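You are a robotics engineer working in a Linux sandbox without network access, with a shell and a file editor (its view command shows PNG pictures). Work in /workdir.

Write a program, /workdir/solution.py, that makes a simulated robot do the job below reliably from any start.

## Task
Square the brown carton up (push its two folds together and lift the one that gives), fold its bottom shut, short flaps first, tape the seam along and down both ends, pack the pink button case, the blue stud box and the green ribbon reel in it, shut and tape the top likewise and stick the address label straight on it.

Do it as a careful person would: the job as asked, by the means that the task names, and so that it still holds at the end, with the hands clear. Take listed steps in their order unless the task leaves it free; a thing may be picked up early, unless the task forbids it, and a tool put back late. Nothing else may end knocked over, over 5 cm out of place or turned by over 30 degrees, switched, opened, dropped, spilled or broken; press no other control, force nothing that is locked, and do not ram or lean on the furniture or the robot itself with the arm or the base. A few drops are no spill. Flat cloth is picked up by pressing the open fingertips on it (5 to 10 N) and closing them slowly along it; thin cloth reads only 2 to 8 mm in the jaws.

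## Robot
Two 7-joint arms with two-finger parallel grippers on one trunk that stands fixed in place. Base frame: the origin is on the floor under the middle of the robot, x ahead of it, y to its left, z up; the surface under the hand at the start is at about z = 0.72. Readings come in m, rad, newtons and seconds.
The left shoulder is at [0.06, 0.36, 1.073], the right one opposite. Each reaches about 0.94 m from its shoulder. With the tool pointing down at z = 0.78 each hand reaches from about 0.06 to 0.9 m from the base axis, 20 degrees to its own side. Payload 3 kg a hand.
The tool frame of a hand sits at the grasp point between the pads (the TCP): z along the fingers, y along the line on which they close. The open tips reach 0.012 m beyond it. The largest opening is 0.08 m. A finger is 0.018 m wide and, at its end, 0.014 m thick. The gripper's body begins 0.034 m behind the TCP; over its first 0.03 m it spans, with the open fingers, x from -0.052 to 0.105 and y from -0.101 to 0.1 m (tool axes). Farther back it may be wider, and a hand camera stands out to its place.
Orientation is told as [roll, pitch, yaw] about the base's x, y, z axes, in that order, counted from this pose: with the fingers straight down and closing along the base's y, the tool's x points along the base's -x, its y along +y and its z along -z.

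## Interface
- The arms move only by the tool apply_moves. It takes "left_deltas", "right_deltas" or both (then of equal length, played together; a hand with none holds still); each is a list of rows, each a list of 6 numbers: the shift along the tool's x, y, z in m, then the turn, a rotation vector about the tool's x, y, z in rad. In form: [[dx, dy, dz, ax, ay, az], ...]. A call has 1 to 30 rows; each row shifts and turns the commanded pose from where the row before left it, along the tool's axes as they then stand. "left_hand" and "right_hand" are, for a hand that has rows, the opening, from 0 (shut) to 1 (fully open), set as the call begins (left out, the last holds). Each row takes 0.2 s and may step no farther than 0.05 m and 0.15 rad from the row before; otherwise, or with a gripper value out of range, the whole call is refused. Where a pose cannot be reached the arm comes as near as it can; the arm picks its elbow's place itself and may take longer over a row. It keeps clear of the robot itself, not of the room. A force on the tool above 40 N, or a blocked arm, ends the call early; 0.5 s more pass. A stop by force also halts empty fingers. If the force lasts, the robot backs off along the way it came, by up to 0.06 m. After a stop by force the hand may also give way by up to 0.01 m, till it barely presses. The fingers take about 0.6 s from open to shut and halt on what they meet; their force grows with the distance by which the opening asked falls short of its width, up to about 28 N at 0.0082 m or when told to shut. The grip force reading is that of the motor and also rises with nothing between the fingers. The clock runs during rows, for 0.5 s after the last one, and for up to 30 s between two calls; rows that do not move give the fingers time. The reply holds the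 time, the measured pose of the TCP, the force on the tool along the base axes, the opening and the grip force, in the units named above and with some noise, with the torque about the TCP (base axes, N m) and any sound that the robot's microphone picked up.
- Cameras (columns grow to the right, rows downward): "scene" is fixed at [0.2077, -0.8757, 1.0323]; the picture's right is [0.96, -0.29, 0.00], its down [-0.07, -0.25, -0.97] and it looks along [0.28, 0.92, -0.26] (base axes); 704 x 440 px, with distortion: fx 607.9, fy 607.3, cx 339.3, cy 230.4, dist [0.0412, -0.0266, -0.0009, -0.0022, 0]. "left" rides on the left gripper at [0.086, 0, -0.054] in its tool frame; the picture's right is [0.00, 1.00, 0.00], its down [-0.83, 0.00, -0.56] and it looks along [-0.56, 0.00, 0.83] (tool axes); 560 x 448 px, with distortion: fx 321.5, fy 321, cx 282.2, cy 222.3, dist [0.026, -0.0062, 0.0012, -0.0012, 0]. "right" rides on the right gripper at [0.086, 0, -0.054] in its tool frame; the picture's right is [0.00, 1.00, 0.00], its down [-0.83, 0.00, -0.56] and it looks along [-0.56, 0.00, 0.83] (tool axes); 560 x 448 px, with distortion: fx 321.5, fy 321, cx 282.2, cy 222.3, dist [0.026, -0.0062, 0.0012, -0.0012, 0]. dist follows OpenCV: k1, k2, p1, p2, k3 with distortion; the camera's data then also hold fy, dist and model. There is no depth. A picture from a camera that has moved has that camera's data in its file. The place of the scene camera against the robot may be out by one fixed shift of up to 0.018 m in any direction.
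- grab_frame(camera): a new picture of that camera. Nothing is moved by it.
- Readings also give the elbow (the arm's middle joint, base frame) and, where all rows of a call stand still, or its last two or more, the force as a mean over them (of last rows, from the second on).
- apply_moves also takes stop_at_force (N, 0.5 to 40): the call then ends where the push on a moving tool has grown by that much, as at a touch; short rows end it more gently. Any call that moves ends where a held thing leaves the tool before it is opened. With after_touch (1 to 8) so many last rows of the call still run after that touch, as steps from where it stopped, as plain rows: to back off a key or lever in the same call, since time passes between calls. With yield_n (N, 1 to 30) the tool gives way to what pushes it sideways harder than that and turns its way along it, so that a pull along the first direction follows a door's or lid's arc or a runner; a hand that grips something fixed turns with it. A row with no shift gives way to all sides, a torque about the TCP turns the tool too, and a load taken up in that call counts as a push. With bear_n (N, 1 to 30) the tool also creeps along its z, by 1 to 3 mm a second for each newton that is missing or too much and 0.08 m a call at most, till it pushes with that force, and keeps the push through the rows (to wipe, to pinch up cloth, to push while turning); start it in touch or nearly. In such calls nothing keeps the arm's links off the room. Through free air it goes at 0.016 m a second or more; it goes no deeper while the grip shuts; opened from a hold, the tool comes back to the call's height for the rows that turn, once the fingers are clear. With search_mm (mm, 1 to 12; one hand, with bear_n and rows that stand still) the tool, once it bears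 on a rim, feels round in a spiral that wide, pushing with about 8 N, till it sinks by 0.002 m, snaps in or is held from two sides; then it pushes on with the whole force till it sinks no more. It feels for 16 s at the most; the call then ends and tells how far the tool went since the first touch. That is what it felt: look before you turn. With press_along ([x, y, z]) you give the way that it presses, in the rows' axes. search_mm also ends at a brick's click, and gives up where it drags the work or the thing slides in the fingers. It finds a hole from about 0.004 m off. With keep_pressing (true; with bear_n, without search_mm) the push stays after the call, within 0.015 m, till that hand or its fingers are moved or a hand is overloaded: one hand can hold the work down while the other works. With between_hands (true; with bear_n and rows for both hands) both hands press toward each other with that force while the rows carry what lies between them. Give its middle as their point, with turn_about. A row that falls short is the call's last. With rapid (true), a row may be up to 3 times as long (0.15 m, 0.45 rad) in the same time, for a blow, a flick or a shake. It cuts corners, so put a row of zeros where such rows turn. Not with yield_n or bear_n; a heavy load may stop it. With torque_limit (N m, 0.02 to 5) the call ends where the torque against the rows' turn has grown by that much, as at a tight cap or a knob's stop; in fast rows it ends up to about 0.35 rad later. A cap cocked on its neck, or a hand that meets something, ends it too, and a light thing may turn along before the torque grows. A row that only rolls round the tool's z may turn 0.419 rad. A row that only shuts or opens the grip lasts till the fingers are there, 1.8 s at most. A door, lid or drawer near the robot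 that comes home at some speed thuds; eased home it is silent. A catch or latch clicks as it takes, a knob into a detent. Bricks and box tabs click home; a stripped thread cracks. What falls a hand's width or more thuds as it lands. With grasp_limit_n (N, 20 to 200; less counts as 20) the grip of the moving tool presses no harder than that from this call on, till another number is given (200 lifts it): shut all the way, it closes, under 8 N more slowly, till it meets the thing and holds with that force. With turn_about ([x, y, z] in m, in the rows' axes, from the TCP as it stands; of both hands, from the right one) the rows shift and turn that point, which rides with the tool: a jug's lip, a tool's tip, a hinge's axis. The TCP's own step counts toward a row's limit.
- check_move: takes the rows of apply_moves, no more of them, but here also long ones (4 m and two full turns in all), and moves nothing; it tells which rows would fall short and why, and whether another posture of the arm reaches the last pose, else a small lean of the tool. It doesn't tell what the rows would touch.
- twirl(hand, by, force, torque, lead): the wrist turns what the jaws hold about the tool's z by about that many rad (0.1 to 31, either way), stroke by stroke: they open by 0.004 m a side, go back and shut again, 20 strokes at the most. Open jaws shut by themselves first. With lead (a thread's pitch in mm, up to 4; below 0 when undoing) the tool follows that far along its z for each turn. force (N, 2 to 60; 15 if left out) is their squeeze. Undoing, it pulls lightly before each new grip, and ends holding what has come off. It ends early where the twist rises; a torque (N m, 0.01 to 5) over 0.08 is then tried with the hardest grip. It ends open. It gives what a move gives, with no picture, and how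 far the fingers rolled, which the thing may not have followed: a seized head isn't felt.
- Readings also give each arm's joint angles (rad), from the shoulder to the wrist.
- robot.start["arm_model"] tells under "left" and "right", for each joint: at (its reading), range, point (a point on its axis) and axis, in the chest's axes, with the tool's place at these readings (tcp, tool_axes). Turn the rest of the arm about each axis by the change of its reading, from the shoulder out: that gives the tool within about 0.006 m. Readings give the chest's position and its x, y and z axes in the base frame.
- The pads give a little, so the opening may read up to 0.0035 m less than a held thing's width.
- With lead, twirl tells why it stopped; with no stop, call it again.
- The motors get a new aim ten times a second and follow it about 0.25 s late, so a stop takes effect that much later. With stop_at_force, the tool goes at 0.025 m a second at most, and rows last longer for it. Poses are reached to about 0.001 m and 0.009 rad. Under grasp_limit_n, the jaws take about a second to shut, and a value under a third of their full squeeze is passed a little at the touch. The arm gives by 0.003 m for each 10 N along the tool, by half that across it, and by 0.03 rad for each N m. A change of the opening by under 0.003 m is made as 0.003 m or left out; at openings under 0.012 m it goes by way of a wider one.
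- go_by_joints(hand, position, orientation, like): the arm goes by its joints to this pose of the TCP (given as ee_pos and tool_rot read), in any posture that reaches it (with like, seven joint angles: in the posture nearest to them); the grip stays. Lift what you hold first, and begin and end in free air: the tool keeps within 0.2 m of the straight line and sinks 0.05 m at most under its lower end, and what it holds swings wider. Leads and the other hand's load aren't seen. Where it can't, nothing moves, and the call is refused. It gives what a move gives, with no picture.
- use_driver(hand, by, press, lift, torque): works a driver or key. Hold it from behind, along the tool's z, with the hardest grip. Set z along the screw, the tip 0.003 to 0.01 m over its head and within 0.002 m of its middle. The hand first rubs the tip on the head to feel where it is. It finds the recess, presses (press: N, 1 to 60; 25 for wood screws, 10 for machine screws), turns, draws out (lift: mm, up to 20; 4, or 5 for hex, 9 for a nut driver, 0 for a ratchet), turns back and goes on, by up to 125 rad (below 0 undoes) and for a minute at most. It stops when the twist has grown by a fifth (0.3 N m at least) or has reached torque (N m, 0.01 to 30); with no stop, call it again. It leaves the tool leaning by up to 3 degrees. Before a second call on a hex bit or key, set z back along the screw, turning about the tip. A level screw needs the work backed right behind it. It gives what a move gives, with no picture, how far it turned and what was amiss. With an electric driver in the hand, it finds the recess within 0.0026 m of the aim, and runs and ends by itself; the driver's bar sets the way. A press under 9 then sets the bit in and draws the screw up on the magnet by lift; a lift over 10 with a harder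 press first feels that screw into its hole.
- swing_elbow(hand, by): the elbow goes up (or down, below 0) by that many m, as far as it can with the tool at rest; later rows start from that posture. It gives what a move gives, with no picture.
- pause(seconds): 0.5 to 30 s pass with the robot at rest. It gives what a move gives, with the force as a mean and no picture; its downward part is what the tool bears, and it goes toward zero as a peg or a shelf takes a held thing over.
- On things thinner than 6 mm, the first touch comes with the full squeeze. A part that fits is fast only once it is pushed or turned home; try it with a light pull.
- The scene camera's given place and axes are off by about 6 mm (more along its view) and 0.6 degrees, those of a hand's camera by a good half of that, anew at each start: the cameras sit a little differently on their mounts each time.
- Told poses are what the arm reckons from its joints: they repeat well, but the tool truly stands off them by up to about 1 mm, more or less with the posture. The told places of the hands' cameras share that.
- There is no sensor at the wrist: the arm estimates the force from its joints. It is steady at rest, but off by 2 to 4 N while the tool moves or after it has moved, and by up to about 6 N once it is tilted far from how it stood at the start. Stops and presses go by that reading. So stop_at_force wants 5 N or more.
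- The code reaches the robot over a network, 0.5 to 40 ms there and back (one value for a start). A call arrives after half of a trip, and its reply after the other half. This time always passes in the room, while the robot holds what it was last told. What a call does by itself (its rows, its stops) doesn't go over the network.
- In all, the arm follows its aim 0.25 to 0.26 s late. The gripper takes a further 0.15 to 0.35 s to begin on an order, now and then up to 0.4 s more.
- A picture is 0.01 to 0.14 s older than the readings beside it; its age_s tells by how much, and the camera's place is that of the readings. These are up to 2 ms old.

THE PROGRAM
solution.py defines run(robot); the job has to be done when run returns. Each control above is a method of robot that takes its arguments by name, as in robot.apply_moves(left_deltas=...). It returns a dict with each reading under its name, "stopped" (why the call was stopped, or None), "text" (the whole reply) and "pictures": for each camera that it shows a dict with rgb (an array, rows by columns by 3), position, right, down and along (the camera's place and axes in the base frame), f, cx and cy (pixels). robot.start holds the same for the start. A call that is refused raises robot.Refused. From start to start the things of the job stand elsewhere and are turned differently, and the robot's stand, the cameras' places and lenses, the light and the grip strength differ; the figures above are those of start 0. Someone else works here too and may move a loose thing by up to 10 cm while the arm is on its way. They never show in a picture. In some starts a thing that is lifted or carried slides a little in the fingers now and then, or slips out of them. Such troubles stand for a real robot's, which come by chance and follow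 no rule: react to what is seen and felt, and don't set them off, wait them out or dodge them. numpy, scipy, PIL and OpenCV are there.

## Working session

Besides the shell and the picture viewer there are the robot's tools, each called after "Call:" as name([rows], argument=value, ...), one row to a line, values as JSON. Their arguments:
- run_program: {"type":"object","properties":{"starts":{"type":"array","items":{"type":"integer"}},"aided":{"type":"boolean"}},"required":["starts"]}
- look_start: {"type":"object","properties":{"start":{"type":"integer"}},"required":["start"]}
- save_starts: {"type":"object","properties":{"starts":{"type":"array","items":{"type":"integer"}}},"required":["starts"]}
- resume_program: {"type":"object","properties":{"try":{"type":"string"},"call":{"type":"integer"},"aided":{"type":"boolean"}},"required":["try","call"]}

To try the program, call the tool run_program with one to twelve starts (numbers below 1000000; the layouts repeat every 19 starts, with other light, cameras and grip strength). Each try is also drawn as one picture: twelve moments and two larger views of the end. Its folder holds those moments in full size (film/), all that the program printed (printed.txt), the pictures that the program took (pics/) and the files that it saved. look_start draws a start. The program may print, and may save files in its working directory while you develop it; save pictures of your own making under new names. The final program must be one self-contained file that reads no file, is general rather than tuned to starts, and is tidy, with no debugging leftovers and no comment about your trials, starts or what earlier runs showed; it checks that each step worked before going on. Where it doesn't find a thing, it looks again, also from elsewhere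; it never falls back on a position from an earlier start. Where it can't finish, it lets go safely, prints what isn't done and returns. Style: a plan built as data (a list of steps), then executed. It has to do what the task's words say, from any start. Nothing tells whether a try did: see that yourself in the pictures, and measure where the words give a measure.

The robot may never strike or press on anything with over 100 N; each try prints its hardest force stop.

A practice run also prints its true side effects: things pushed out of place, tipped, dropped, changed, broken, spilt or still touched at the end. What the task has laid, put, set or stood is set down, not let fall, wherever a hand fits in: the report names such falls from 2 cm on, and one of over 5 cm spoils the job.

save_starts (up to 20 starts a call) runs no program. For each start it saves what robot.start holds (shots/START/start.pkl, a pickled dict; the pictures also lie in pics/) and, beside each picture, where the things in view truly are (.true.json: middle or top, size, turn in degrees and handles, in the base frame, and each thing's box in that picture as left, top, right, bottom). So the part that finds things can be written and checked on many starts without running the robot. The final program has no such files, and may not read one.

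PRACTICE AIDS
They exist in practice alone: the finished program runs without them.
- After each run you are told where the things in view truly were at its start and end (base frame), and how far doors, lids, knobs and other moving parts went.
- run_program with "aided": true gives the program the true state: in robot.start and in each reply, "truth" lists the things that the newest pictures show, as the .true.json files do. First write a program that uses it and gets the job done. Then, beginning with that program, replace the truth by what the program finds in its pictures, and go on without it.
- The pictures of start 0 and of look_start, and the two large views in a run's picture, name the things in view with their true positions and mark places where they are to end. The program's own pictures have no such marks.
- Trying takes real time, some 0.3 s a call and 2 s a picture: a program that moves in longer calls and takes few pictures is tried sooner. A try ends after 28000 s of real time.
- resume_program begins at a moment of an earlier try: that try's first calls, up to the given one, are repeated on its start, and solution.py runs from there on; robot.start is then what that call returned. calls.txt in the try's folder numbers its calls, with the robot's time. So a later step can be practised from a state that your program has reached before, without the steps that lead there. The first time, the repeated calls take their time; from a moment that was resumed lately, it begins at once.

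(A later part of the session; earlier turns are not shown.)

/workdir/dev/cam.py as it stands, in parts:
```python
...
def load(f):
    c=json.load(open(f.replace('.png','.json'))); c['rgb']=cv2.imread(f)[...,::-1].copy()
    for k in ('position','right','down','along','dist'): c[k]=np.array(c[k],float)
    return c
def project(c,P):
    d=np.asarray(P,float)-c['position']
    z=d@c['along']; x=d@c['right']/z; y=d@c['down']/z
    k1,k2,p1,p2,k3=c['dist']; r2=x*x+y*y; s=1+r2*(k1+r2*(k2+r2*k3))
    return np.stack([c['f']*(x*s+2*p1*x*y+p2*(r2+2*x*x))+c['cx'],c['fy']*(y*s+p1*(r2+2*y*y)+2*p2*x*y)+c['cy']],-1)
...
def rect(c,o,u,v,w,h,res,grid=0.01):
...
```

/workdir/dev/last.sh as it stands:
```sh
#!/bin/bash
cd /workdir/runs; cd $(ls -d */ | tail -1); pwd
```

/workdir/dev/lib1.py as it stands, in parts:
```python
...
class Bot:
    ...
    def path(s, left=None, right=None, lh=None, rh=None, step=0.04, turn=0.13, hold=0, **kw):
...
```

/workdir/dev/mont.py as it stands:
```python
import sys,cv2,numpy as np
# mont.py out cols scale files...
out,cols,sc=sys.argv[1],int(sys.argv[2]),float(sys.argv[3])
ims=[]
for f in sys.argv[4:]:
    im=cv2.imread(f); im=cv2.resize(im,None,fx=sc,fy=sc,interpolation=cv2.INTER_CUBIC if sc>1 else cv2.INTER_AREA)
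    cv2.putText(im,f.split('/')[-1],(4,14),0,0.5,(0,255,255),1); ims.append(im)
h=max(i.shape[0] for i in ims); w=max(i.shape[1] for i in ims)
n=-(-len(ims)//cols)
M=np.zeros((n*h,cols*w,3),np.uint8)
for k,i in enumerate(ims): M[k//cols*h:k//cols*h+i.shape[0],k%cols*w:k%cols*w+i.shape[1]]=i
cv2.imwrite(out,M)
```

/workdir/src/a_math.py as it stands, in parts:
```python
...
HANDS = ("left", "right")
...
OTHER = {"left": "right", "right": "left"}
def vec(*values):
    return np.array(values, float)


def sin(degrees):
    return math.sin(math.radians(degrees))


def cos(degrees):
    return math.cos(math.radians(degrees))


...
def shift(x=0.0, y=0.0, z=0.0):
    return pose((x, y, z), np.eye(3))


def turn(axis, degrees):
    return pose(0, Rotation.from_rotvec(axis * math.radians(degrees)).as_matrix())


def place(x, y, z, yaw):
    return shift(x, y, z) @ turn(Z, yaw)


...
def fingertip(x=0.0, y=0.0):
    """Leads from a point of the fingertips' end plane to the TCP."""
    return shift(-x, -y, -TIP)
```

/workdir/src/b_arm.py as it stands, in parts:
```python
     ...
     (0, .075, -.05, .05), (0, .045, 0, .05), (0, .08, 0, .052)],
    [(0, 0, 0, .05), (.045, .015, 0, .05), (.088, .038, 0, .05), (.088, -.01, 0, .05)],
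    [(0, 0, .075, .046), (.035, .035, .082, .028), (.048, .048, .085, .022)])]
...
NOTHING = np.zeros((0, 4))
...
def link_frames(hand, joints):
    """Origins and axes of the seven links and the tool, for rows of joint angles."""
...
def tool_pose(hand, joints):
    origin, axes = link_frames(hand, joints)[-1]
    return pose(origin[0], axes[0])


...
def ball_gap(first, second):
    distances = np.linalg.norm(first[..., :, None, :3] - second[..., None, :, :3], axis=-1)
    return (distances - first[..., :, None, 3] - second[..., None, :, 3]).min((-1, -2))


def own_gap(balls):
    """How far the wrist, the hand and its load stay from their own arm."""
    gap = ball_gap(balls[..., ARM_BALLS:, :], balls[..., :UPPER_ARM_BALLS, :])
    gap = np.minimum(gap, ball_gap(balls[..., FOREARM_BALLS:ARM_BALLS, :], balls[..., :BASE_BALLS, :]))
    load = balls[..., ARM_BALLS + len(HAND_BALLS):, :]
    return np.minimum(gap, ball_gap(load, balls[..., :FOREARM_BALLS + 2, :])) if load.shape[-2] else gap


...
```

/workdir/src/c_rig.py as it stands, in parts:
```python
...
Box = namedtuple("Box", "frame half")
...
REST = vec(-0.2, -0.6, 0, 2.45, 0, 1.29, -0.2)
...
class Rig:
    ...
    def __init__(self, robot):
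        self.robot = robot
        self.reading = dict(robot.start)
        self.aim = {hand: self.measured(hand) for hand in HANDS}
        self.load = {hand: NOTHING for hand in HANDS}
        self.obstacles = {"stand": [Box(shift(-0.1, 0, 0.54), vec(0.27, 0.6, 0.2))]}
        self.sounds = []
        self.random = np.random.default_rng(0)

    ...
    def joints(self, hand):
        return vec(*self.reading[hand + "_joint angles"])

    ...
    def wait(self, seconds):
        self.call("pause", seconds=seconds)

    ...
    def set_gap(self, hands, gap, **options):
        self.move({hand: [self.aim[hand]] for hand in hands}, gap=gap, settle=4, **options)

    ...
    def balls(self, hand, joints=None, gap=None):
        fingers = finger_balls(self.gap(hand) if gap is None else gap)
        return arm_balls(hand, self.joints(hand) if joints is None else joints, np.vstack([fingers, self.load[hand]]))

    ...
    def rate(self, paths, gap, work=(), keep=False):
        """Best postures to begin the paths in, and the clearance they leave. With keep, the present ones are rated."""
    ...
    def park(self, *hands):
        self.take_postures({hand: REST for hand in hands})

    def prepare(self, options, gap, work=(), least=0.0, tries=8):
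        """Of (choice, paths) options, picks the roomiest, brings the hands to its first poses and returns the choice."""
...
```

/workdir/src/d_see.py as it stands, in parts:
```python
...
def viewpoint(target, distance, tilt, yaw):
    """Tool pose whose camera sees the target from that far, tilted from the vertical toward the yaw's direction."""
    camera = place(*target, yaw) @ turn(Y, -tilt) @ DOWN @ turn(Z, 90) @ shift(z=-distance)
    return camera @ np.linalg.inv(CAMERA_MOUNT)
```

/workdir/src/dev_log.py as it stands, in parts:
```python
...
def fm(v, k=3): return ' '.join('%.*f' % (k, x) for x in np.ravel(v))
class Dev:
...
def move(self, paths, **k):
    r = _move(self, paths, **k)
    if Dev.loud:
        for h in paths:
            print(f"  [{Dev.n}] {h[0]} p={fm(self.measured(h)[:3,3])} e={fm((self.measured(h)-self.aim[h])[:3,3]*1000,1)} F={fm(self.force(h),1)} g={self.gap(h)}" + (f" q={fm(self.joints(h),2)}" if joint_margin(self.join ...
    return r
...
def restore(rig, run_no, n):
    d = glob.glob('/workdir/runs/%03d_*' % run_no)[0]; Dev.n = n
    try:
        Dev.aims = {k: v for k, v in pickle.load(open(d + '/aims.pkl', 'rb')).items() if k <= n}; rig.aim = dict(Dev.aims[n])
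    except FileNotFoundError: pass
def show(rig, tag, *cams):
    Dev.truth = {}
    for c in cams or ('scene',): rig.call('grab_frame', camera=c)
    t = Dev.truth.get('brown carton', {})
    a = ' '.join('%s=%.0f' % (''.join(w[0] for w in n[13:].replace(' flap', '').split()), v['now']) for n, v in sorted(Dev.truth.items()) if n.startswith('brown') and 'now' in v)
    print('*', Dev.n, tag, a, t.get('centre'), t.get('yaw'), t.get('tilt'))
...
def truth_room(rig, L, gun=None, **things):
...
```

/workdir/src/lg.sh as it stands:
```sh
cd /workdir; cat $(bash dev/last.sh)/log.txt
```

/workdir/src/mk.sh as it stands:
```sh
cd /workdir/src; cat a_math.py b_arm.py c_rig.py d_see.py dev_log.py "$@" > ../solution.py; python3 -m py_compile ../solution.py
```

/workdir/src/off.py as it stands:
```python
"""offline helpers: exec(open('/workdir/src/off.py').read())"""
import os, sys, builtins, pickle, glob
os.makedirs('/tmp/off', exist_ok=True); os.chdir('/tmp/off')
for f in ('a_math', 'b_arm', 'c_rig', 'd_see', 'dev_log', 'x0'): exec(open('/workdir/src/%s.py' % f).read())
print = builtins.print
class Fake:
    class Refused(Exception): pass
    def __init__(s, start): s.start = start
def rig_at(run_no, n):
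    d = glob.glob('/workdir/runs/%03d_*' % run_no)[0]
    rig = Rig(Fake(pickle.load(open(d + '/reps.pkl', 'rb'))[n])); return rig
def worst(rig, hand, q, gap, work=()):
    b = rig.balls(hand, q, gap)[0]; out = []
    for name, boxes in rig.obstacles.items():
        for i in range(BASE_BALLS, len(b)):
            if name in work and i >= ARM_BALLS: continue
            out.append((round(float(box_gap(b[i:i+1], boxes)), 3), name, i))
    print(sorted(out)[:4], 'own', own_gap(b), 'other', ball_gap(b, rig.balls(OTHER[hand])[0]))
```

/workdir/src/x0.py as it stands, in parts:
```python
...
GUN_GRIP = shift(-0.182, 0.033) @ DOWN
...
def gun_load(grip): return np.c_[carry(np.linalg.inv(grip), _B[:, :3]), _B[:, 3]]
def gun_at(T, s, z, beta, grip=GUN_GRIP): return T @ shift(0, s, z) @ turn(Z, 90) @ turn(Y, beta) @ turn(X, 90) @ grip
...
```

```bash
cd /workdir; python3 dev/mont.py /tmp/m.png 2 1.3 runs/078_start8/pics/611_left.png runs/078_start8/pics/617_left.png
cat > /tmp/t.py <<'E'
exec(open('/workdir/src/off.py').read())
for n in (488,489,490,491,509,515,519,520):
    rig=rig_at(78,n); truth_room(rig,(0.749,-0.11)); rig.load['right']=gun_load(GUN_GRIP)
    print(n, fm(rig.joints('right'),2), rig.reading['right_elbow']); worst(rig,'right',rig.joints('right'),0.022)
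E
python3 /tmp/t.py
```

```text
488 -0.25 1.13 0.81 1.45 0.64 1.57 1.21 [0.3748, -0.3778, 1.157]
[(0.005, 'leaflet', 30), (0.026, 'table', 60), (0.026, 'table', 61), (0.033, 'leaflet', 31)] own 0.14203800439408443 other 0.12364157373908201
489 -0.29 1.13 0.84 1.50 0.62 1.55 1.18 [0.374, -0.388, 1.159]
[(0.009, 'leaflet', 30), (0.024, 'table', 60), (0.024, 'table', 61), (0.038, 'leaflet', 31)] own 0.14228355525093137 other 0.12150532391928061
490 -0.29 1.12 0.84 1.50 0.63 1.55 1.19 [0.373, -0.389, 1.1621]
[(0.011, 'leaflet', 30), (0.027, 'table', 60), (0.027, 'table', 61), (0.039, 'leaflet', 31)] own 0.14226342210547355 other 0.12082240567675338
491 -0.29 1.11 0.85 1.51 0.63 1.55 1.19 [0.372, -0.3891, 1.1639]
[(0.014, 'leaflet', 30), (0.031, 'table', 60), (0.031, 'table', 61), (0.042, 'leaflet', 31)] own 0.14222703772645962 other 0.11993685159698554
509 -1.58 0.54 1.19 2.65 0.26 1.69 -0.41 [0.1342, -0.5488, 1.329]
[(0.078, 'table', 60), (0.078, 'table', 61), (0.095, 'clutter', 30), (0.099, 'table', 62)] own 0.012824233719987047 other 0.1543539662630241
515 -1.41 0.69 0.97 2.61 0.15 1.56 -0.39 [0.1659, -0.5841, 1.2859]
[(0.024, 'table', 60), (0.024, 'table', 61), (0.044, 'table', 62), (0.058, 'clutter', 30)] own 0.05441260677848993 other 0.15449223396394896
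519 -1.34 0.61 1.04 2.58 0.31 1.60 -0.13 [0.1792, -0.553, 1.3079]
[(0.025, 'table', 60), (0.025, 'table', 61), (0.05, 'table', 62), (0.086, 'clutter', 30)] own 0.049455192057308264 other 0.12303083844448091
520 -2.20 0.43 1.89 2.65 0.46 1.97 -0.06 [0.0588, -0.4941, 1.371]
[(0.167, 'table', 60), (0.167, 'table', 61), (0.191, 'table', 62), (0.196, 'stand', 60)] own 0.04821332372181113 other 0.15645969342655175
```

View /tmp/m.png

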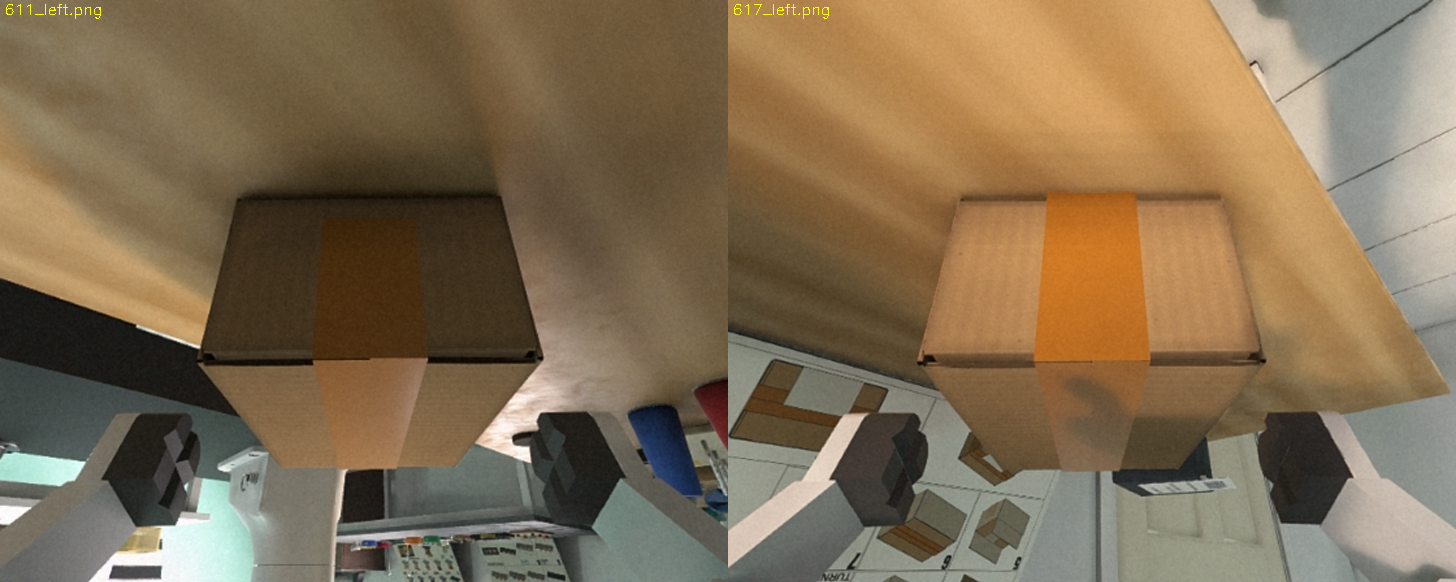

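```bash
cd /workdir; grep -H "REFUSED\|off [0-9]\.[2-9]\|off [1-9]" runs/*/log.txt | sed 's/the robot refused go_by_joints://' | cut -c1-170 | head -60; sed -n 515,530p runs/078_start8/calls.txt | cut -c1-260; ls runs/078_start8
```

```text
runs/056_start8/log.txt:  travel 271 left False off 1.00 t=574
runs/065_start8/log.txt:  travel 437 right False off 2.33 t=829
runs/065_start8/log.txt:  travel 437 right False off 2.33 t=829
runs/065_start8/log.txt:  travel 445 right False off 1.81 t=844
runs/067_start8/log.txt:  REFUSED 442  it found no way there; nothing moved right 0.47 1.07 0.27 0.92 0.88 2.38 1.12
runs/067_start8/log.txt:  travel 443 right 2 off 1.15 t=844
runs/074_start8/log.txt:  REFUSED 474  it found no way there; nothing moved left -0.53 -1.48 1.32 2.07 0.25 1.09 1.01
runs/078_start8/log.txt:  REFUSED 522  it found no way there; nothing moved right -1.12 -0.04 0.88 2.52 0.15 1.55 -0.09
runs/078_start8/log.txt:  REFUSED 523  it found no way there; nothing moved right -0.20 -0.60 0.00 2.45 0.00 1.29 -0.20
runs/078_start8/log.txt:  travel 524 right 2 off 2.40 t=952
runs/078_start8/log.txt:  REFUSED 529  it found no way there; nothing moved left -0.99 -1.19 1.92 1.57 0.79 1.26 1.65
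runs/078_start8/log.txt:  travel 530 left 1 off 0.39 t=962
515 935.5 s apply_moves
516 936.8 s apply_moves
517 938.3 s apply_moves
518 939.8 s apply_moves
519 941.3 s apply_moves
520 943.8 s apply_moves
521 945.7 s apply_moves
522 946.8 s go_by_joints
523 949.2 s apply_moves
524 952.5 s apply_moves
525 953.6 s go_by_joints
526 953.7 s grab_frame
527 955.5 s go_by_joints
528 957.4 s go_by_joints
529 959.2 s go_by_joints
530 962.3 s apply_moves
aims.pkl
calls.txt
film
film.png
log.txt
pics
printed.txt
reps.pkl
solution.py
```

```bash
cd /workdir; cat > /tmp/t.py <<'E'
exec(open('/workdir/src/off.py').read())
cases=[(67,442,'right','0.47 1.07 0.27 0.92 0.88 2.38 1.12'),(74,474,'left','-0.53 -1.48 1.32 2.07 0.25 1.09 1.01'),(78,522,'right','-1.12 -0.04 0.88 2.52 0.15 1.55 -0.09'),(78,523,'right','-0.20 -0.60 0.00 2.45 0.00 1.29 -0.20'),(78,529,'left','-0.99 -1.19 1.92 1.57 0.79 1.26 1.65')]
def look(rig,h,q1):
    q0=rig.joints(h); Q=np.linspace(q0,q1,30); b=rig.balls(h,Q)
    P=np.array([tool_pose(h,q)[:3,3] for q in Q]); d=P[-1]-P[0]; n=np.linalg.norm(d)
    t=np.clip((P-P[0])@d/n**2,0,1); off=np.linalg.norm(P-P[0]-t[:,None]*d,axis=1).max()
    el=link_frames(h,Q)[3][0]
    print('  q0',fm(q0,2),'q1',fm(q1,2),'own %.3f other %.3f off %.3f sink %.3f'%(own_gap(b).min(),ball_gap(b,rig.balls(OTHER[h])[0]).min(),off,min(P[0,2],P[-1,2])-P[:,2].min()),'elbow',fm(el[0],2),'->',fm(el[-1],2),'P',fm(P[0],2),fm(P[-1],2))
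for r,n,h,q in cases:
    rig=rig_at(r,n); print(r,n,h); look(rig,h,vec(*map(float,q.split())))
R=pickle.load(open('/workdir/runs/078_start8/reps.pkl','rb'))
for n in range(520,531): print(n,R[n]['control'],fm(R[n]['right_joint angles'],2),'|',fm(R[n]['left_joint angles'],2))
E
python3 /tmp/t.py
```

```text
67 442 right
  q0 0.29 0.39 0.16 1.37 0.57 1.98 0.58 q1 0.47 1.07 0.27 0.92 0.88 2.38 1.12 own 0.126 other 0.013 off 0.014 sink 0.000 elbow 0.24 -0.29 1.33 -> 0.33 -0.20 1.15 P 0.51 -0.02 1.17 0.43 0.10 1.04
74 474 left
  q0 -0.18 -0.93 0.58 2.26 -0.06 1.19 0.57 q1 -0.53 -1.48 1.32 2.07 0.25 1.09 1.01 own 0.131 other 0.078 off 0.073 sink 0.000 elbow -0.14 0.28 1.32 -> -0.17 0.13 1.12 P 0.40 0.17 1.33 0.34 -0.10 1.17
78 522 right
  q0 -2.04 0.51 1.77 2.59 0.29 1.80 0.01 q1 -1.12 -0.04 0.88 2.52 0.15 1.55 -0.09 own 0.075 other 0.190 off 0.039 sink 0.007 elbow 0.07 -0.52 1.36 -> 0.13 -0.37 1.39 P 0.28 -0.31 1.03 0.32 -0.40 0.94
78 523 right
  q0 -1.98 0.18 1.74 2.52 0.01 1.53 0.07 q1 -0.20 -0.60 0.00 2.45 0.00 1.29 -0.20 own 0.105 other 0.210 off 0.052 sink 0.014 elbow 0.12 -0.43 1.39 -> -0.05 -0.34 1.38 P 0.33 -0.40 0.94 0.42 -0.43 1.15
78 529 left
  q0 -0.81 -0.72 1.66 1.68 0.54 1.14 0.83 q1 -0.99 -1.19 1.92 1.57 0.79 1.26 1.65 own 0.129 other 0.050 off 0.023 sink 0.000 elbow -0.03 0.15 1.30 -> -0.04 0.06 1.16 P 0.34 -0.24 1.14 0.30 -0.25 0.88
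520 apply_moves -2.20 0.43 1.89 2.65 0.46 1.97 -0.06 | -0.09 0.76 0.84 2.04 -0.04 0.62 -1.67
521 apply_moves -2.20 0.43 1.88 2.65 0.46 1.97 -0.06 | -0.25 0.54 1.04 2.04 0.08 0.83 -1.65
522 go_by_joints -2.04 0.51 1.77 2.59 0.29 1.80 0.01 | -0.25 0.54 1.04 2.04 0.08 0.83 -1.65
523 apply_moves -1.98 0.18 1.74 2.52 0.01 1.53 0.07 | -0.25 0.54 1.04 2.04 0.08 0.83 -1.65
524 apply_moves -2.34 0.89 2.40 2.41 -0.56 1.48 0.33 | -0.25 0.54 1.04 2.04 0.08 0.83 -1.65
525 go_by_joints -2.33 0.89 2.40 2.41 -0.56 1.48 0.33 | -0.26 0.66 0.87 2.00 -0.19 0.78 -1.67
526 grab_frame -2.33 0.89 2.40 2.41 -0.56 1.48 0.33 | -0.26 0.66 0.87 2.00 -0.19 0.78 -1.67
527 go_by_joints -2.33 0.89 2.40 2.41 -0.56 1.48 0.33 | -0.42 0.18 1.10 1.89 0.07 0.90 -0.85
528 go_by_joints -2.33 0.89 2.40 2.41 -0.56 1.48 0.33 | -0.61 -0.24 1.40 1.78 0.27 1.01 0.02
529 go_by_joints -2.33 0.89 2.40 2.41 -0.56 1.48 0.33 | -0.81 -0.72 1.66 1.68 0.54 1.14 0.83
530 apply_moves -2.34 0.89 2.40 2.41 -0.56 1.48 0.33 | -1.16 -0.92 2.24 1.60 0.40 1.10 1.85
```

```bash
cd /workdir; python3 - <<'E'
import sys,glob,pickle; sys.path.insert(0,'dev')
from cam import *
T=pickle.load(open('/workdir/src/truth19.pkl','rb'))
P=np.array(T[8]['address label']['centre'])
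A=[]
for f in sorted(glob.glob('runs/070_start8/pics/*.png'))+['runs/074_start8/pics/568_scene.png']:
    c=load(f); p=project(c,P[None])[0]; d=np.linalg.norm(P-c['position'])
    if (P-c['position'])@c['along']>0 and 40<p[0]<c['rgb'].shape[1]-40 and 40<p[1]<c['rgb'].shape[0]-40:
        r=int(0.11/d*c['f']); im=cv2.getRectSubPix(c['rgb'][...,::-1].copy(),(2*r,2*r),tuple(map(float,p))); A.append(cv2.resize(im,(460,460),interpolation=cv2.INTER_CUBIC)); print(f,d)
cv2.imwrite('/tmp/m.png',np.hstack(A[:3]) if len(A)<6 else np.vstack([np.hstack(A[:3]),np.hstack(A[-3:])]))
E
```

```text
runs/070_start8/pics/000_scene.png 0.8706081150552182
runs/070_start8/pics/005_left.png 0.432225716495444
runs/070_start8/pics/008_left.png 0.3098906420013357
runs/070_start8/pics/015_left.png 0.3764563719742302
runs/070_start8/pics/035_scene.png 0.8706081150552182
runs/074_start8/pics/568_scene.png 0.8706081150552182
```

View /tmp/m.png

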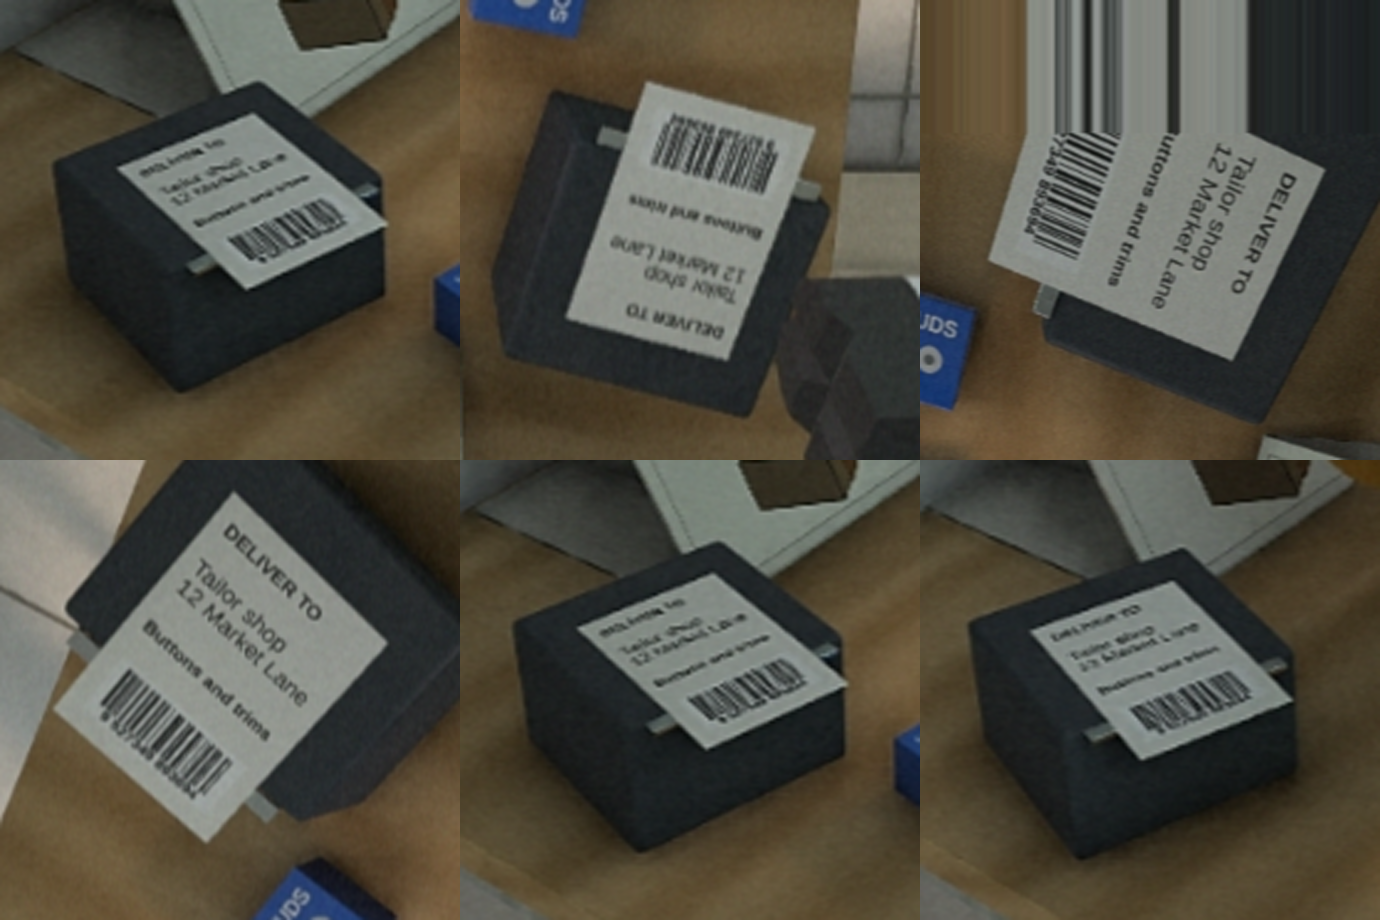

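```bash
cd /workdir; python3 - <<'E'
import sys,glob,pickle,math; sys.path.insert(0,'dev')
from cam import *
T=pickle.load(open('/workdir/src/truth19.pkl','rb'))
best=[]
for d in glob.glob('runs/07[01]_start*'):
    st=int(d.split('start')[1]); L=np.array(T[st]['leaflet']['centre'])
    for f in glob.glob(d+'/pics/*.png'):
        c=load(f); up=np.array([math.sin(math.radians(36)),0,math.cos(math.radians(36))])
        P=np.array([L+[0,y,0]+w*up for y in (-.2,.2) for w in (-.15,.1)])
        p=project(c,P)
        if ((P-c['position'])@c['along']>0).all() and (p>0).all() and (p[:,0]<c['rgb'].shape[1]).all() and (p[:,1]<c['rgb'].shape[0]).all():
            best.append((cv2.contourArea(cv2.convexHull(p.astype(np.float32))),f,L))
best.sort(key=lambda t:-t[0]); print([(int(a),f) for a,f,_ in best[:4]])
a,f,L=best[0]; c=load(f)
im=rect(c,L+[0,.22,0]+.17*up,[0,-1,0],-up,0.44,0.34,0.0004,0)
cv2.imwrite('/tmp/m.png',im)
E
```

```text
[(61573, 'runs/070_start8/pics/012_left.png'), (60647, 'runs/071_start15/pics/026_right.png'), (60404, 'runs/070_start5/pics/027_right.png'), (56137, 'runs/070_start3/pics/026_right.png')]
```

View /tmp/m.png

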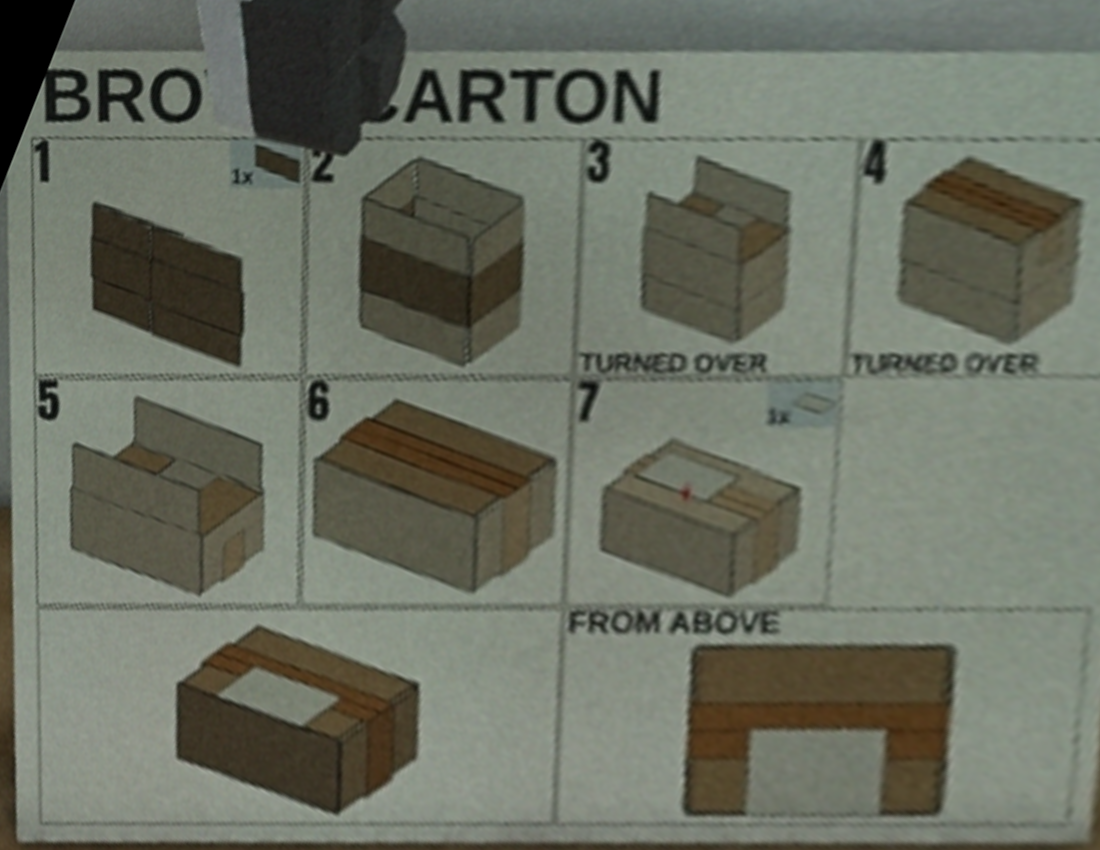

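```bash
cd /workdir/src; python3 - <<'E'
s=open('b_arm.py').read()
s=s.replace("[(0, 0, 0, .05), (.045, .015, 0, .05), (.088, .038, 0, .05), (.088, -.01, 0, .05)]","[(0, 0, 0, .05), (.045, .015, 0, .05), (.088, .05, 0, .056), (.088, -.01, 0, .05)]")
open('b_arm.py','w').write(s)
s=open('c_rig.py').read()
s=s.replace("""self.obstacles = {"stand": [Box(shift(-0.1, 0, 0.54), vec(0.27, 0.6, 0.2))]}""","""self.obstacles = {"stand": [Box(shift(-0.1, 0, 0.54), vec(0.27, 0.6, 0.2)), Box(shift(-0.03, 0, 0.95), vec(0.1, 0.1, 0.25))]}""")
open('c_rig.py','w').write(s)
E
cat >> off.py <<'E'
TRUTH = pickle.load(open('/workdir/src/truth19.pkl', 'rb'))
def fake_rig(st, things=('feeder',), gun=True):
    rig = rig_at(78, 520); T = TRUTH[st]
    for h in HANDS: rig.reading[h + '_joint angles'] = list(REST); rig.aim[h] = tool_pose(h, REST); rig.reading[h + '_finger_gap'] = 0.08
    names = dict(feeder='label feeder', pink='pink button case', blue='blue stud box', reel='green ribbon reel')
    xya = lambda n: (*T[n]['centre'][:2], T[n]['yaw'])
    rig.G = truth_room(rig, T['leaflet']['centre'], xya('red tape gun') if gun else None, **{k: xya(names[k]) for k in things})
    return rig
E
cat > /tmp/t.py <<'E'
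exec(open('/workdir/src/off.py').read())
def label_grip(depth, az, pitch, cam): return shift(-0.057 + depth) @ turn(Z, az) @ turn(Y, 90 + pitch) @ turn(Z, cam) @ fingertip()
opts=[(h,az,p,cam) for h in ('left',) for az in (0,-30,30) for p in (36,45,55) for cam in (90,-90)]
res={o:[] for o in opts}
for st in range(19):
    rig=fake_rig(st); t=TRUTH[st]['address label']; Lb=place(*t['centre'],t['yaw']+90)
    rig.obstacles['feeder']=[Box(Lb@shift(0.026,0,-0.0375),vec(0.059,0.06,0.0375))]
    for o in opts:
        g=Lb@label_grip(0.016,*o[1:]); 
        res[o].append(rig.rate({o[0]:[shift(z=0.04)@g@shift(z=-0.04),g@shift(z=-0.03),g,shift(z=0.1)@g]},0.02,('feeder','table'))[0])
for o in opts: print(o,' '.join('%3d'%max(-99,1000*r) for r in res[o]))
E
time python3 /tmp/t.py
```

```text
('left', 0, 36, 90) 104 -99 104 104 104 104 -99 104 -99 104 104 104 104 104 104 104 104 104 104
('left', 0, 36, -90) 104 -99 104 104 104 104 -99 104 -99 104 104 104 104 104 104 104 104 104 104
('left', 0, 45, 90) 103 103 103 103 103 103 103 103 103 103 103 103 103 103 103 103 103 103 103
('left', 0, 45, -90) 103 103 103 103 103 103 103 103 103 103 103 103 103 103 103 103 103 103 103
('left', 0, 55, 90)  88 102 102 102 102 102 102  77 102 102  98 102 102 102  88 102 102 102 102
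('left', 0, 55, -90) 102  96 102 102 102 102 102 102 102  53 102 102 102 102 102 102 102 102 102
('left', -30, 36, 90) -99  91 -99  91  91 -99  91  91  91  91  91  91  91  91 -99 -99 -99  91 -99
('left', -30, 36, -90) -99  91 -99  91  54 -99  91  91  91  52  91  54  91  91 -99 -99 -99  91 -99
('left', -30, 45, 90)  94  94  94  94  94  94  94  94  94  94  94  94  94  94  94  94  94  94  94
('left', -30, 45, -90)  93  93  93  93  66  93  93  93  93  78  93  93  42  93  93  93  93  93  93
('left', -30, 55, 90)  96  96  96  96  96  96  96  96  96  96  96  96  96  96  96  96  96  96  96
('left', -30, 55, -90)  96  96  54  96  96  52  96  94  78  96  56  85  96  96  96  96  96  96  96
('left', 30, 36, 90)  91  91  91  91  91  64  91  91  91  91  91  91  91  91  91  60  85  91  49
('left', 30, 36, -90)  91  91  91  70  91  77  91  52  91  91  91  91  67  91  91  91  91  83  60
('left', 30, 45, 90)  40  93  93  93  93  65  93  93  93  93  93  93  93  93  40  78  93  93  93
('left', 30, 45, -90)  94  94  94  73  94  94  94  94  40  94  94  94  94  94  94  87  94  85  94
('left', 30, 55, 90)  96  96  96  96  96  96  96  96  96  96  96  96  96  96  96  96  96  96  96
('left', 30, 55, -90)  96  96  96  72  96  96  96  96  96  96  96  96  96  96  96  96  96  85  96
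real	0m21.170s
user	0m19.458s
sys	0m1.864s
```

```bash
cd /workdir/src; cat >> x0.py <<'E'
def label_grip(depth, az, pitch, cam): return shift(-0.057 + depth) @ turn(Z, az) @ turn(Y, 90 + pitch) @ turn(Z, cam) @ fingertip()
def watch(rig, hand, target, dist, views, least=0.02):
    opts = [((tilt, yaw), {hand: [viewpoint(target, dist, tilt, yaw)] * 2}) for tilt, yaw in views]
    print('watch', rig.prepare(opts, 0.08, least=least, tries=len(opts)))
E
cat > x16.py <<'E'
@guarded
def run(rig):
    restore(rig, 78, 521)
    G = truth_room(rig, (0.749, -0.11), None, feeder=(0.577, 0.197, -110))
    G = place(0.468, -0.401, 0.749, 3) @ shift(0.1415, -0.0505)
    C = place(0.4196, -0.1231, 0.72, -43); T = C @ shift(z=0.1008); grip = GUN_GRIP
    rig.obstacles['carton'] = [Box(C @ shift(z=0.05), vec(0.074, 0.1085, 0.05))]; rig.load['right'] = gun_load(grip)
    rig.park('left')
    rig.move({'right': [gun_at(T, -0.02, 0.14, 50)]})
    path = [shift(z=0.25) @ G @ grip, shift(z=0.02) @ G @ grip, shift(z=0.001) @ G @ grip]
    rig.prepare([(0, {'right': path})], 0.022, ('table',)); Dev.loud = True
    rig.move({'right': path[1:2]}, step=0.02); rig.move({'right': path[2:]}, step=0.005, settle=1); rig.set_gap(['right'], 0.05); rig.load['right'] = NOTHING
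    rig.move({'right': [path[0] @ shift(-0.05)]}, step=0.02, gap=0.05); show(rig, 'gun back', 'right'); print(Dev.truth.get('red tape gun')); Dev.loud = False
    Lb = place(0.553, 0.206, 0.795, -20)
    rig.obstacles['feeder'] = [Box(Lb @ shift(0.026, 0, -0.0375), vec(0.059, 0.06, 0.0375))]
    watch(rig, 'left', Lb[:3, 3], 0.22, [(10, -20), (20, -20)]); show(rig, 'label', 'left'); print(Dev.truth.get('address label'))
    opts = []
    for cam in (90, -90):
        g = Lb @ label_grip(0.016, 0, 45, cam); opts.append(((cam, g), {'left': [shift(z=0.03) @ g @ shift(z=-0.05), g @ shift(z=-0.03), g, shift(z=0.1) @ g]}))
    cam, g = rig.prepare(opts, 0.04, ('feeder', 'table')); print(cam)
    watch(rig, 'right', Lb[:3, 3] + vec(-0.03, 0, 0.02), 0.25, [(65, 80), (65, 70), (55, 70), (55, 90), (50, 100)])
    Dev.loud = True
    rig.move({'left': [g @ shift(z=-0.03)]}, gap=0.036, step=0.015); rig.move({'left': [g]}, step=0.006, settle=1); show(rig, 'at', 'left', 'right')
    rig.set_gap(['left'], 0.0); rig.wait(1); show(rig, 'pinched', 'left', 'right'); print(Dev.truth.get('address label'))
    for dx, dz in ((0.002, 0.02), (0.008, 0.05), (0.02, 0.12)):
        rig.move({'left': [Lb @ shift(dx, 0, dz) @ label_grip(0.016, 0, 45, cam)]}, step=0.005, settle=1); show(rig, 'up', 'left', 'right'); print(Dev.truth.get('address label'), Dev.truth.get('label feeder'), rig.sounds)
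E
bash mk.sh x0.py x16.py
```

```text
(no output)
```

Call:
resume_program(try="078_start8", call=521, aided=true)

```text
start 8: the program ran to its end; ended at 999 s after 37 calls; force stops 0; side effects: order label is still touched; picture: runs/079_start8/film.png
truly, at the start (base frame, m): brown carton middle [0.363, -0.041, 0.722], turned -88.0 degrees; pink button case middle [0.306, 0.15, 0.735], turned 86.0 degrees; brown carton inside top [0.321, -0.042, 0.793], turned -88.0 degrees; blue stud box middle [0.434, 0.137, 0.736], turned -11.0 degrees; green ribbon reel middle [0.577, -0.101, 0.734], turned -7.0 degrees; address label middle [0.553, 0.198, 0.795], turned -106.0 degrees; label feeder middle [0.578, 0.191, 0.757], turned -106.0 degrees; brown carton back top flap middle [0.452, -0.177, 0.731], turned to 0.0 degrees (shut 90.0, open 0.0); leaflet middle [0.743, -0.11, 0.853], turned -90.0 degrees; brown carton back wall middle [0.368, -0.181, 0.731], turned to 178.0 degrees (shut 90.0, open 0.0); brown carton front top flap middle [0.447, -0.038, 0.722], turned to 0.0 degrees (shut 90.0, open 0.0); brown carton left top flap middle [0.441, -0.003, 0.728], turned to 0.0 degrees (shut 90.0, open 0.0); red tape gun middle [0.467, -0.401, 0.749], turned 3.0 degrees; brown carton left wall middle [0.362, -0.006, 0.728], turned to 2.0 degrees (shut 90.0, open 0.0); brown carton back bottom flap middle [0.285, -0.184, 0.731], turned to 0.0 degrees (shut 90.0, open 0.0); brown carton front bottom flap middle [0.279, -0.044, 0.722], turned to 0.0 degrees (shut 90.0, open 0.0)
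truly, at the end (base frame, m): address label middle [0.558, 0.205, 0.878], turned -110.0 degrees; label feeder middle [0.579, 0.197, 0.757], turned -110.0 degrees; brown carton left wall middle [0.493, -0.046, 0.77], turned to 89.2 degrees (shut 90.0, open 0.0); brown carton back top flap middle [0.392, -0.099, 0.818], turned to 90.3 degrees (shut 90.0, open 0.0); brown carton left bottom flap middle [0.468, -0.072, 0.725], turned to 89.7 degrees (shut 90.0, open 0.0); brown carton back wall middle [0.366, -0.075, 0.77], turned to 90.8 degrees (shut 90.0, open 0.0); brown carton front top flap middle [0.446, -0.148, 0.818], turned to 90.3 degrees (shut 90.0, open 0.0); leaflet middle [0.754, -0.109, 0.853], turned -90.0 degrees
truly, parts that move: brown carton back top flap turns from 90 (shut) to 0 (open) degrees: 0 at the start, 0 to 90.3 on the way, 90.3 at the end; brown carton back wall turns from 90 (shut) to 0 (open) degrees: 178 at the start, 90.8 to 178 on the way, 90.8 at the end; brown carton front top flap turns from 90 (shut) to 0 (open) degrees: 0 at the start, 0 to 90.3 on the way, 90.3 at the end; brown carton left top flap turns from 90 (shut) to 0 (open) degrees: 0 at the start, 0 to 90 on the way, 90 at the end; brown carton left wall turns from 90 (shut) to 0 (open) degrees: 2 at the start, 2 to 89.2 on the way, 89.2 at the end; brown carton back bottom flap turns from 90 (shut) to 0 (open) degrees: 0 at the start, 0 to 90 on the way, 90 at the end; brown carton front bottom flap turns from 90 (shut) to 0 (open) degrees: 0 at the start, 0 to 90 on the way, 90 at the end; brown carton right top flap turns from 90 (shut) to 0 (open) degrees: 90 at the start, 90 to 90 on the way, 90 at the end
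```

```bash
bash /workdir/src/lg.sh; cd /workdir; ls $(bash dev/last.sh)/pics | grep png | tr '\n' ' '
```

```text
  [527] r p=0.429 -0.420 0.768 e=0.1 0.2 -0.6 F=1.1 -0.7 -3.2 g=0.0218
  [528] r p=0.428 -0.421 0.751 e=0.0 -0.1 1.0 F=0.0 0.4 -1.8 g=0.0218
  [529] r p=0.429 -0.421 0.750 e=0.1 -0.2 -0.0 F=1.4 -0.6 1.1 g=0.0499
  [530] r p=0.478 -0.417 1.000 e=-0.7 0.7 0.7 F=0.9 -1.0 0.5 g=0.0499
* 531 gun back bb=90 bt=90 bw=91 ft=90 lt=90 lw=89 rt=90 rw=89 [0.472, -0.172, 0.77] -133.0 90
{'name': 'red tape gun', 'centre': [0.471, -0.401, 0.749], 'size': [0.307, 0.125, 0.058], 'yaw': 3.0, 'tilt': 0, 'foot_top_z': [0.72, 0.778], 'handles': [[0.378, -0.423, 0.749]]}
watch (10, -20)
* 533 label bt=90 bw=91 ft=90 lt=90 lw=89 rw=89 [0.472, -0.172, 0.77] -133.0 90
{'name': 'address label', 'centre': [0.553, 0.206, 0.795], 'size': [0.076, 0.114, 0.0], 'yaw': -110.0, 'tilt': 0, 'foot_top_z': [0.794, 0.796]}
  REFUSED 534 the robot refused go_by_joints: it found no way there; nothing moved left -0.13 -0.51 1.45 1.52 0.19 1.09 1.21
90
watch (65, 80)
  [541] l p=0.487 0.229 0.825 e=0.3 -1.0 0.1 F=3.0 -4.6 2.0 g=0.0359
  [542] l p=0.506 0.222 0.803 e=-0.2 -1.1 -0.3 F=2.4 -3.0 0.3 g=0.0359
* 544 at bb=90 bt=90 bw=91 fb=90 ft=90 lb=90 lt=90 lw=89 rw=89 [0.472, -0.172, 0.77] -133.0 90
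  [545] l p=0.505 0.222 0.809 e=-1.8 -1.1 5.1 F=-1.0 -3.1 16.3 g=0.0059
* 548 pinched bb=90 bt=90 bw=91 ft=90 lb=90 lt=90 lw=89 None None None
{'name': 'address label', 'centre': [0.555, 0.205, 0.801], 'size': [0.076, 0.114, 0.0], 'yaw': -110.0, 'tilt': 0, 'foot_top_z': [0.795, 0.808]}
  [549] l p=0.508 0.221 0.823 e=-0.2 -1.2 -0.1 F=1.0 -4.1 1.4 g=0.0004
* 551 up bb=90 bt=90 bw=91 ft=90 lt=90 lw=89 None None None
{'name': 'address label', 'centre': [0.556, 0.205, 0.81], 'size': [0.076, 0.114, 0.0], 'yaw': -110.0, 'tilt': 3, 'foot_top_z': [0.795, 0.825]} {'name': 'label feeder', 'centre': [0.579, 0.197, 0.757], 'size': [0.12, 0.118, 0.075], 'yaw': -110.0, 'tilt': 0, 'foot_top_z': [0.72, 0.795]} []
  [552] l p=0.514 0.219 0.853 e=-0.0 -1.0 -0.4 F=1.9 -3.1 0.5 g=0.0004
* 554 up bb=90 bt=90 bw=91 ft=90 lt=90 lw=89 None None None
{'name': 'address label', 'centre': [0.558, 0.205, 0.825], 'size': [0.076, 0.114, 0.0], 'yaw': -110.0, 'tilt': 31, 'foot_top_z': [0.795, 0.854]} {'name': 'label feeder', 'centre': [0.579, 0.197, 0.757], 'size': [0.12, 0.118, 0.075], 'yaw': -110.0, 'tilt': 0, 'foot_top_z': [0.72, 0.795]} []
  [555] l p=0.526 0.215 0.923 e=1.1 -1.0 -0.4 F=0.7 -4.0 -1.0 g=0.0004
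* 557 up bb=90 bt=90 bw=91 ft=90 lb=90 lt=90 lw=89 None None None
{'name': 'address label', 'centre': [0.558, 0.205, 0.878], 'size': [0.076, 0.114, 0.0], 'yaw': -110.0, 'tilt': 55, 'foot_top_z': [0.833, 0.924]} {'name': 'label feeder', 'centre': [0.579, 0.197, 0.757], 'size': [0.12, 0.118, 0.075], 'yaw': -110.0, 'tilt': 0, 'foot_top_z': [0.72, 0.795]} []
615_right.png 617_left.png 629_left.png 630_right.png 633_left.png 634_right.png 636_left.png 637_right.png 639_left.png 640_right.png 642_left.png 643_right.png 
```

```bash
cd /workdir/runs/079_start8/pics; python3 /workdir/dev/mont.py /tmp/m.png 3 0.85 630_right.png 634_right.png 637_right.png 640_right.png 643_right.png 642_left.png
```

```text
(no output)
```

View /tmp/m.png

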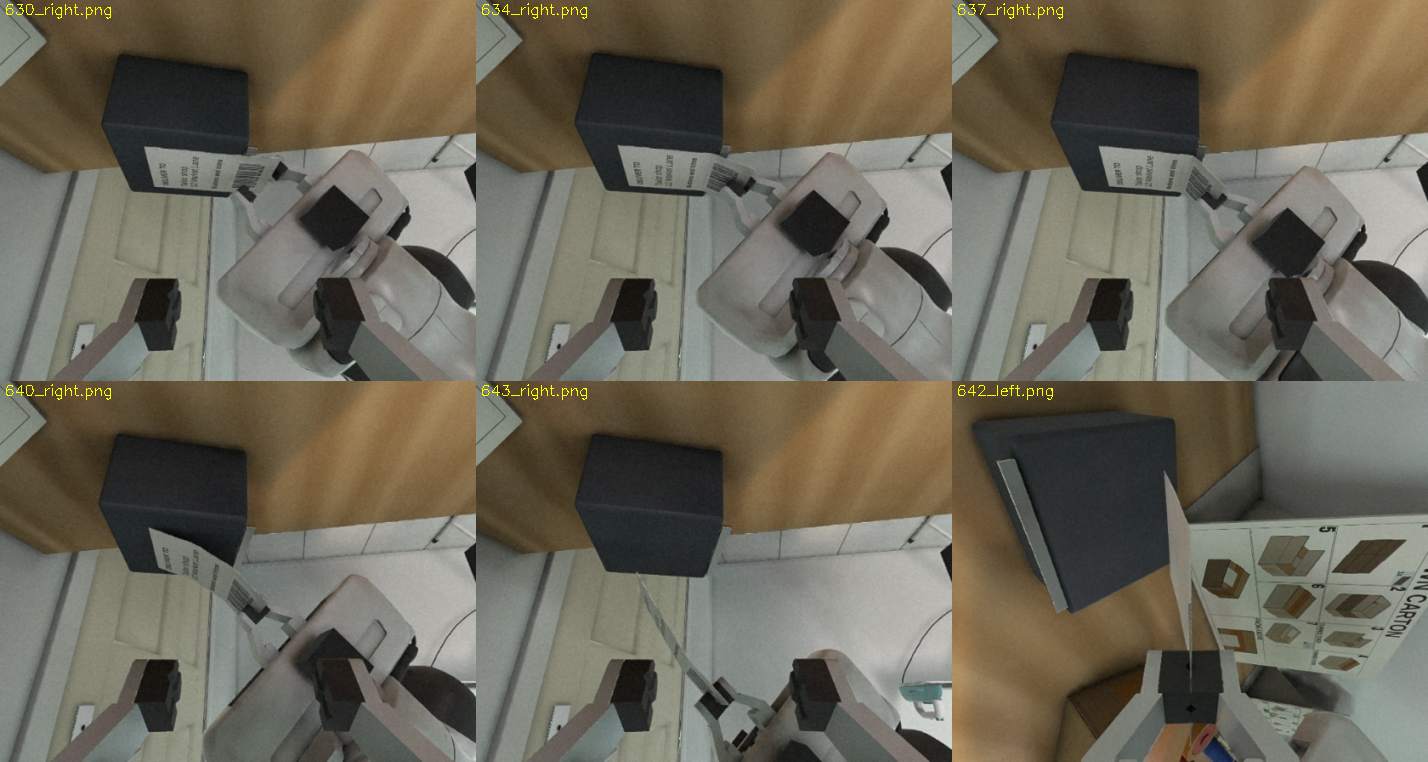

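```bash
cd /workdir/src; cat > x17.py <<'E'
@guarded
def run(rig):
    restore(rig, 79, 557)
    G = truth_room(rig, (0.754, -0.11), (0.471, -0.401, 3), feeder=(0.577, 0.197, -110))
    C = place(0.4196, -0.1231, 0.72, -43); T = C @ shift(z=0.1008)
    rig.obstacles['carton'] = [Box(C @ shift(z=0.05), vec(0.074, 0.1085, 0.05))]
    rig.load['left'] = np.array([(x, 0, z, 0.025) for x in (-0.02, 0.02) for z in (0.03, 0.06, 0.09)])
    rig.park('right')
    Lt = T @ shift(-0.03, 0, 0) @ turn(Z, -90)
    def at(h, back=0):
        reach = 0.098; return Lt @ shift(0.057 - math.sqrt(reach ** 2 - min(h, 0.08) ** 2) - back, 0, h) @ turn(Y, 135) @ turn(Z, 90) @ fingertip()
    path = [at(h) for h in (0.16, 0.09, 0.08, 0.07, 0.055, 0.04, 0.025, 0.012)]
    rig.prepare([(0, {'left': path + [at(0.013, 0.05)]})], 0.01, ('carton',))
    watch(rig, 'right', Lt[:3, 3] + vec(0, 0, 0.02), 0.22, [(60, 137 + 10), (60, 137), (50, 137), (55, 110), (50, 100), (45, 90)])
    Dev.loud = True
    def sh(tag): show(rig, tag, 'right'); t = Dev.truth.get('address label'); print('    ', fm((np.linalg.inv(Lt) @ place(*t['centre'], 0))[:3, 3], 4), t['yaw'], t['tilt'], t['foot_top_z'], rig.sounds); rig.sounds = []
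    rig.move({'left': path[1:2]}, step=0.015); sh('near')
    rig.move({'left': path[2:5]}, step=0.005, settle=1); sh('touch')
    rig.move({'left': path[5:]}, step=0.005, settle=1); sh('laid')
    rig.move({'left': [at(0.017)]}, gap=0.012, settle=4); sh('open')
    rig.move({'left': [at(0.017, 0.04)]}, step=0.004, settle=1); sh('back')
    rig.move({'left': [at(0.017, 0.04), shift(z=0.08) @ at(0.017, 0.05)]}, step=0.01, settle=1); sh('up')
E
bash mk.sh x0.py x17.py
```

```text
(no output)
```

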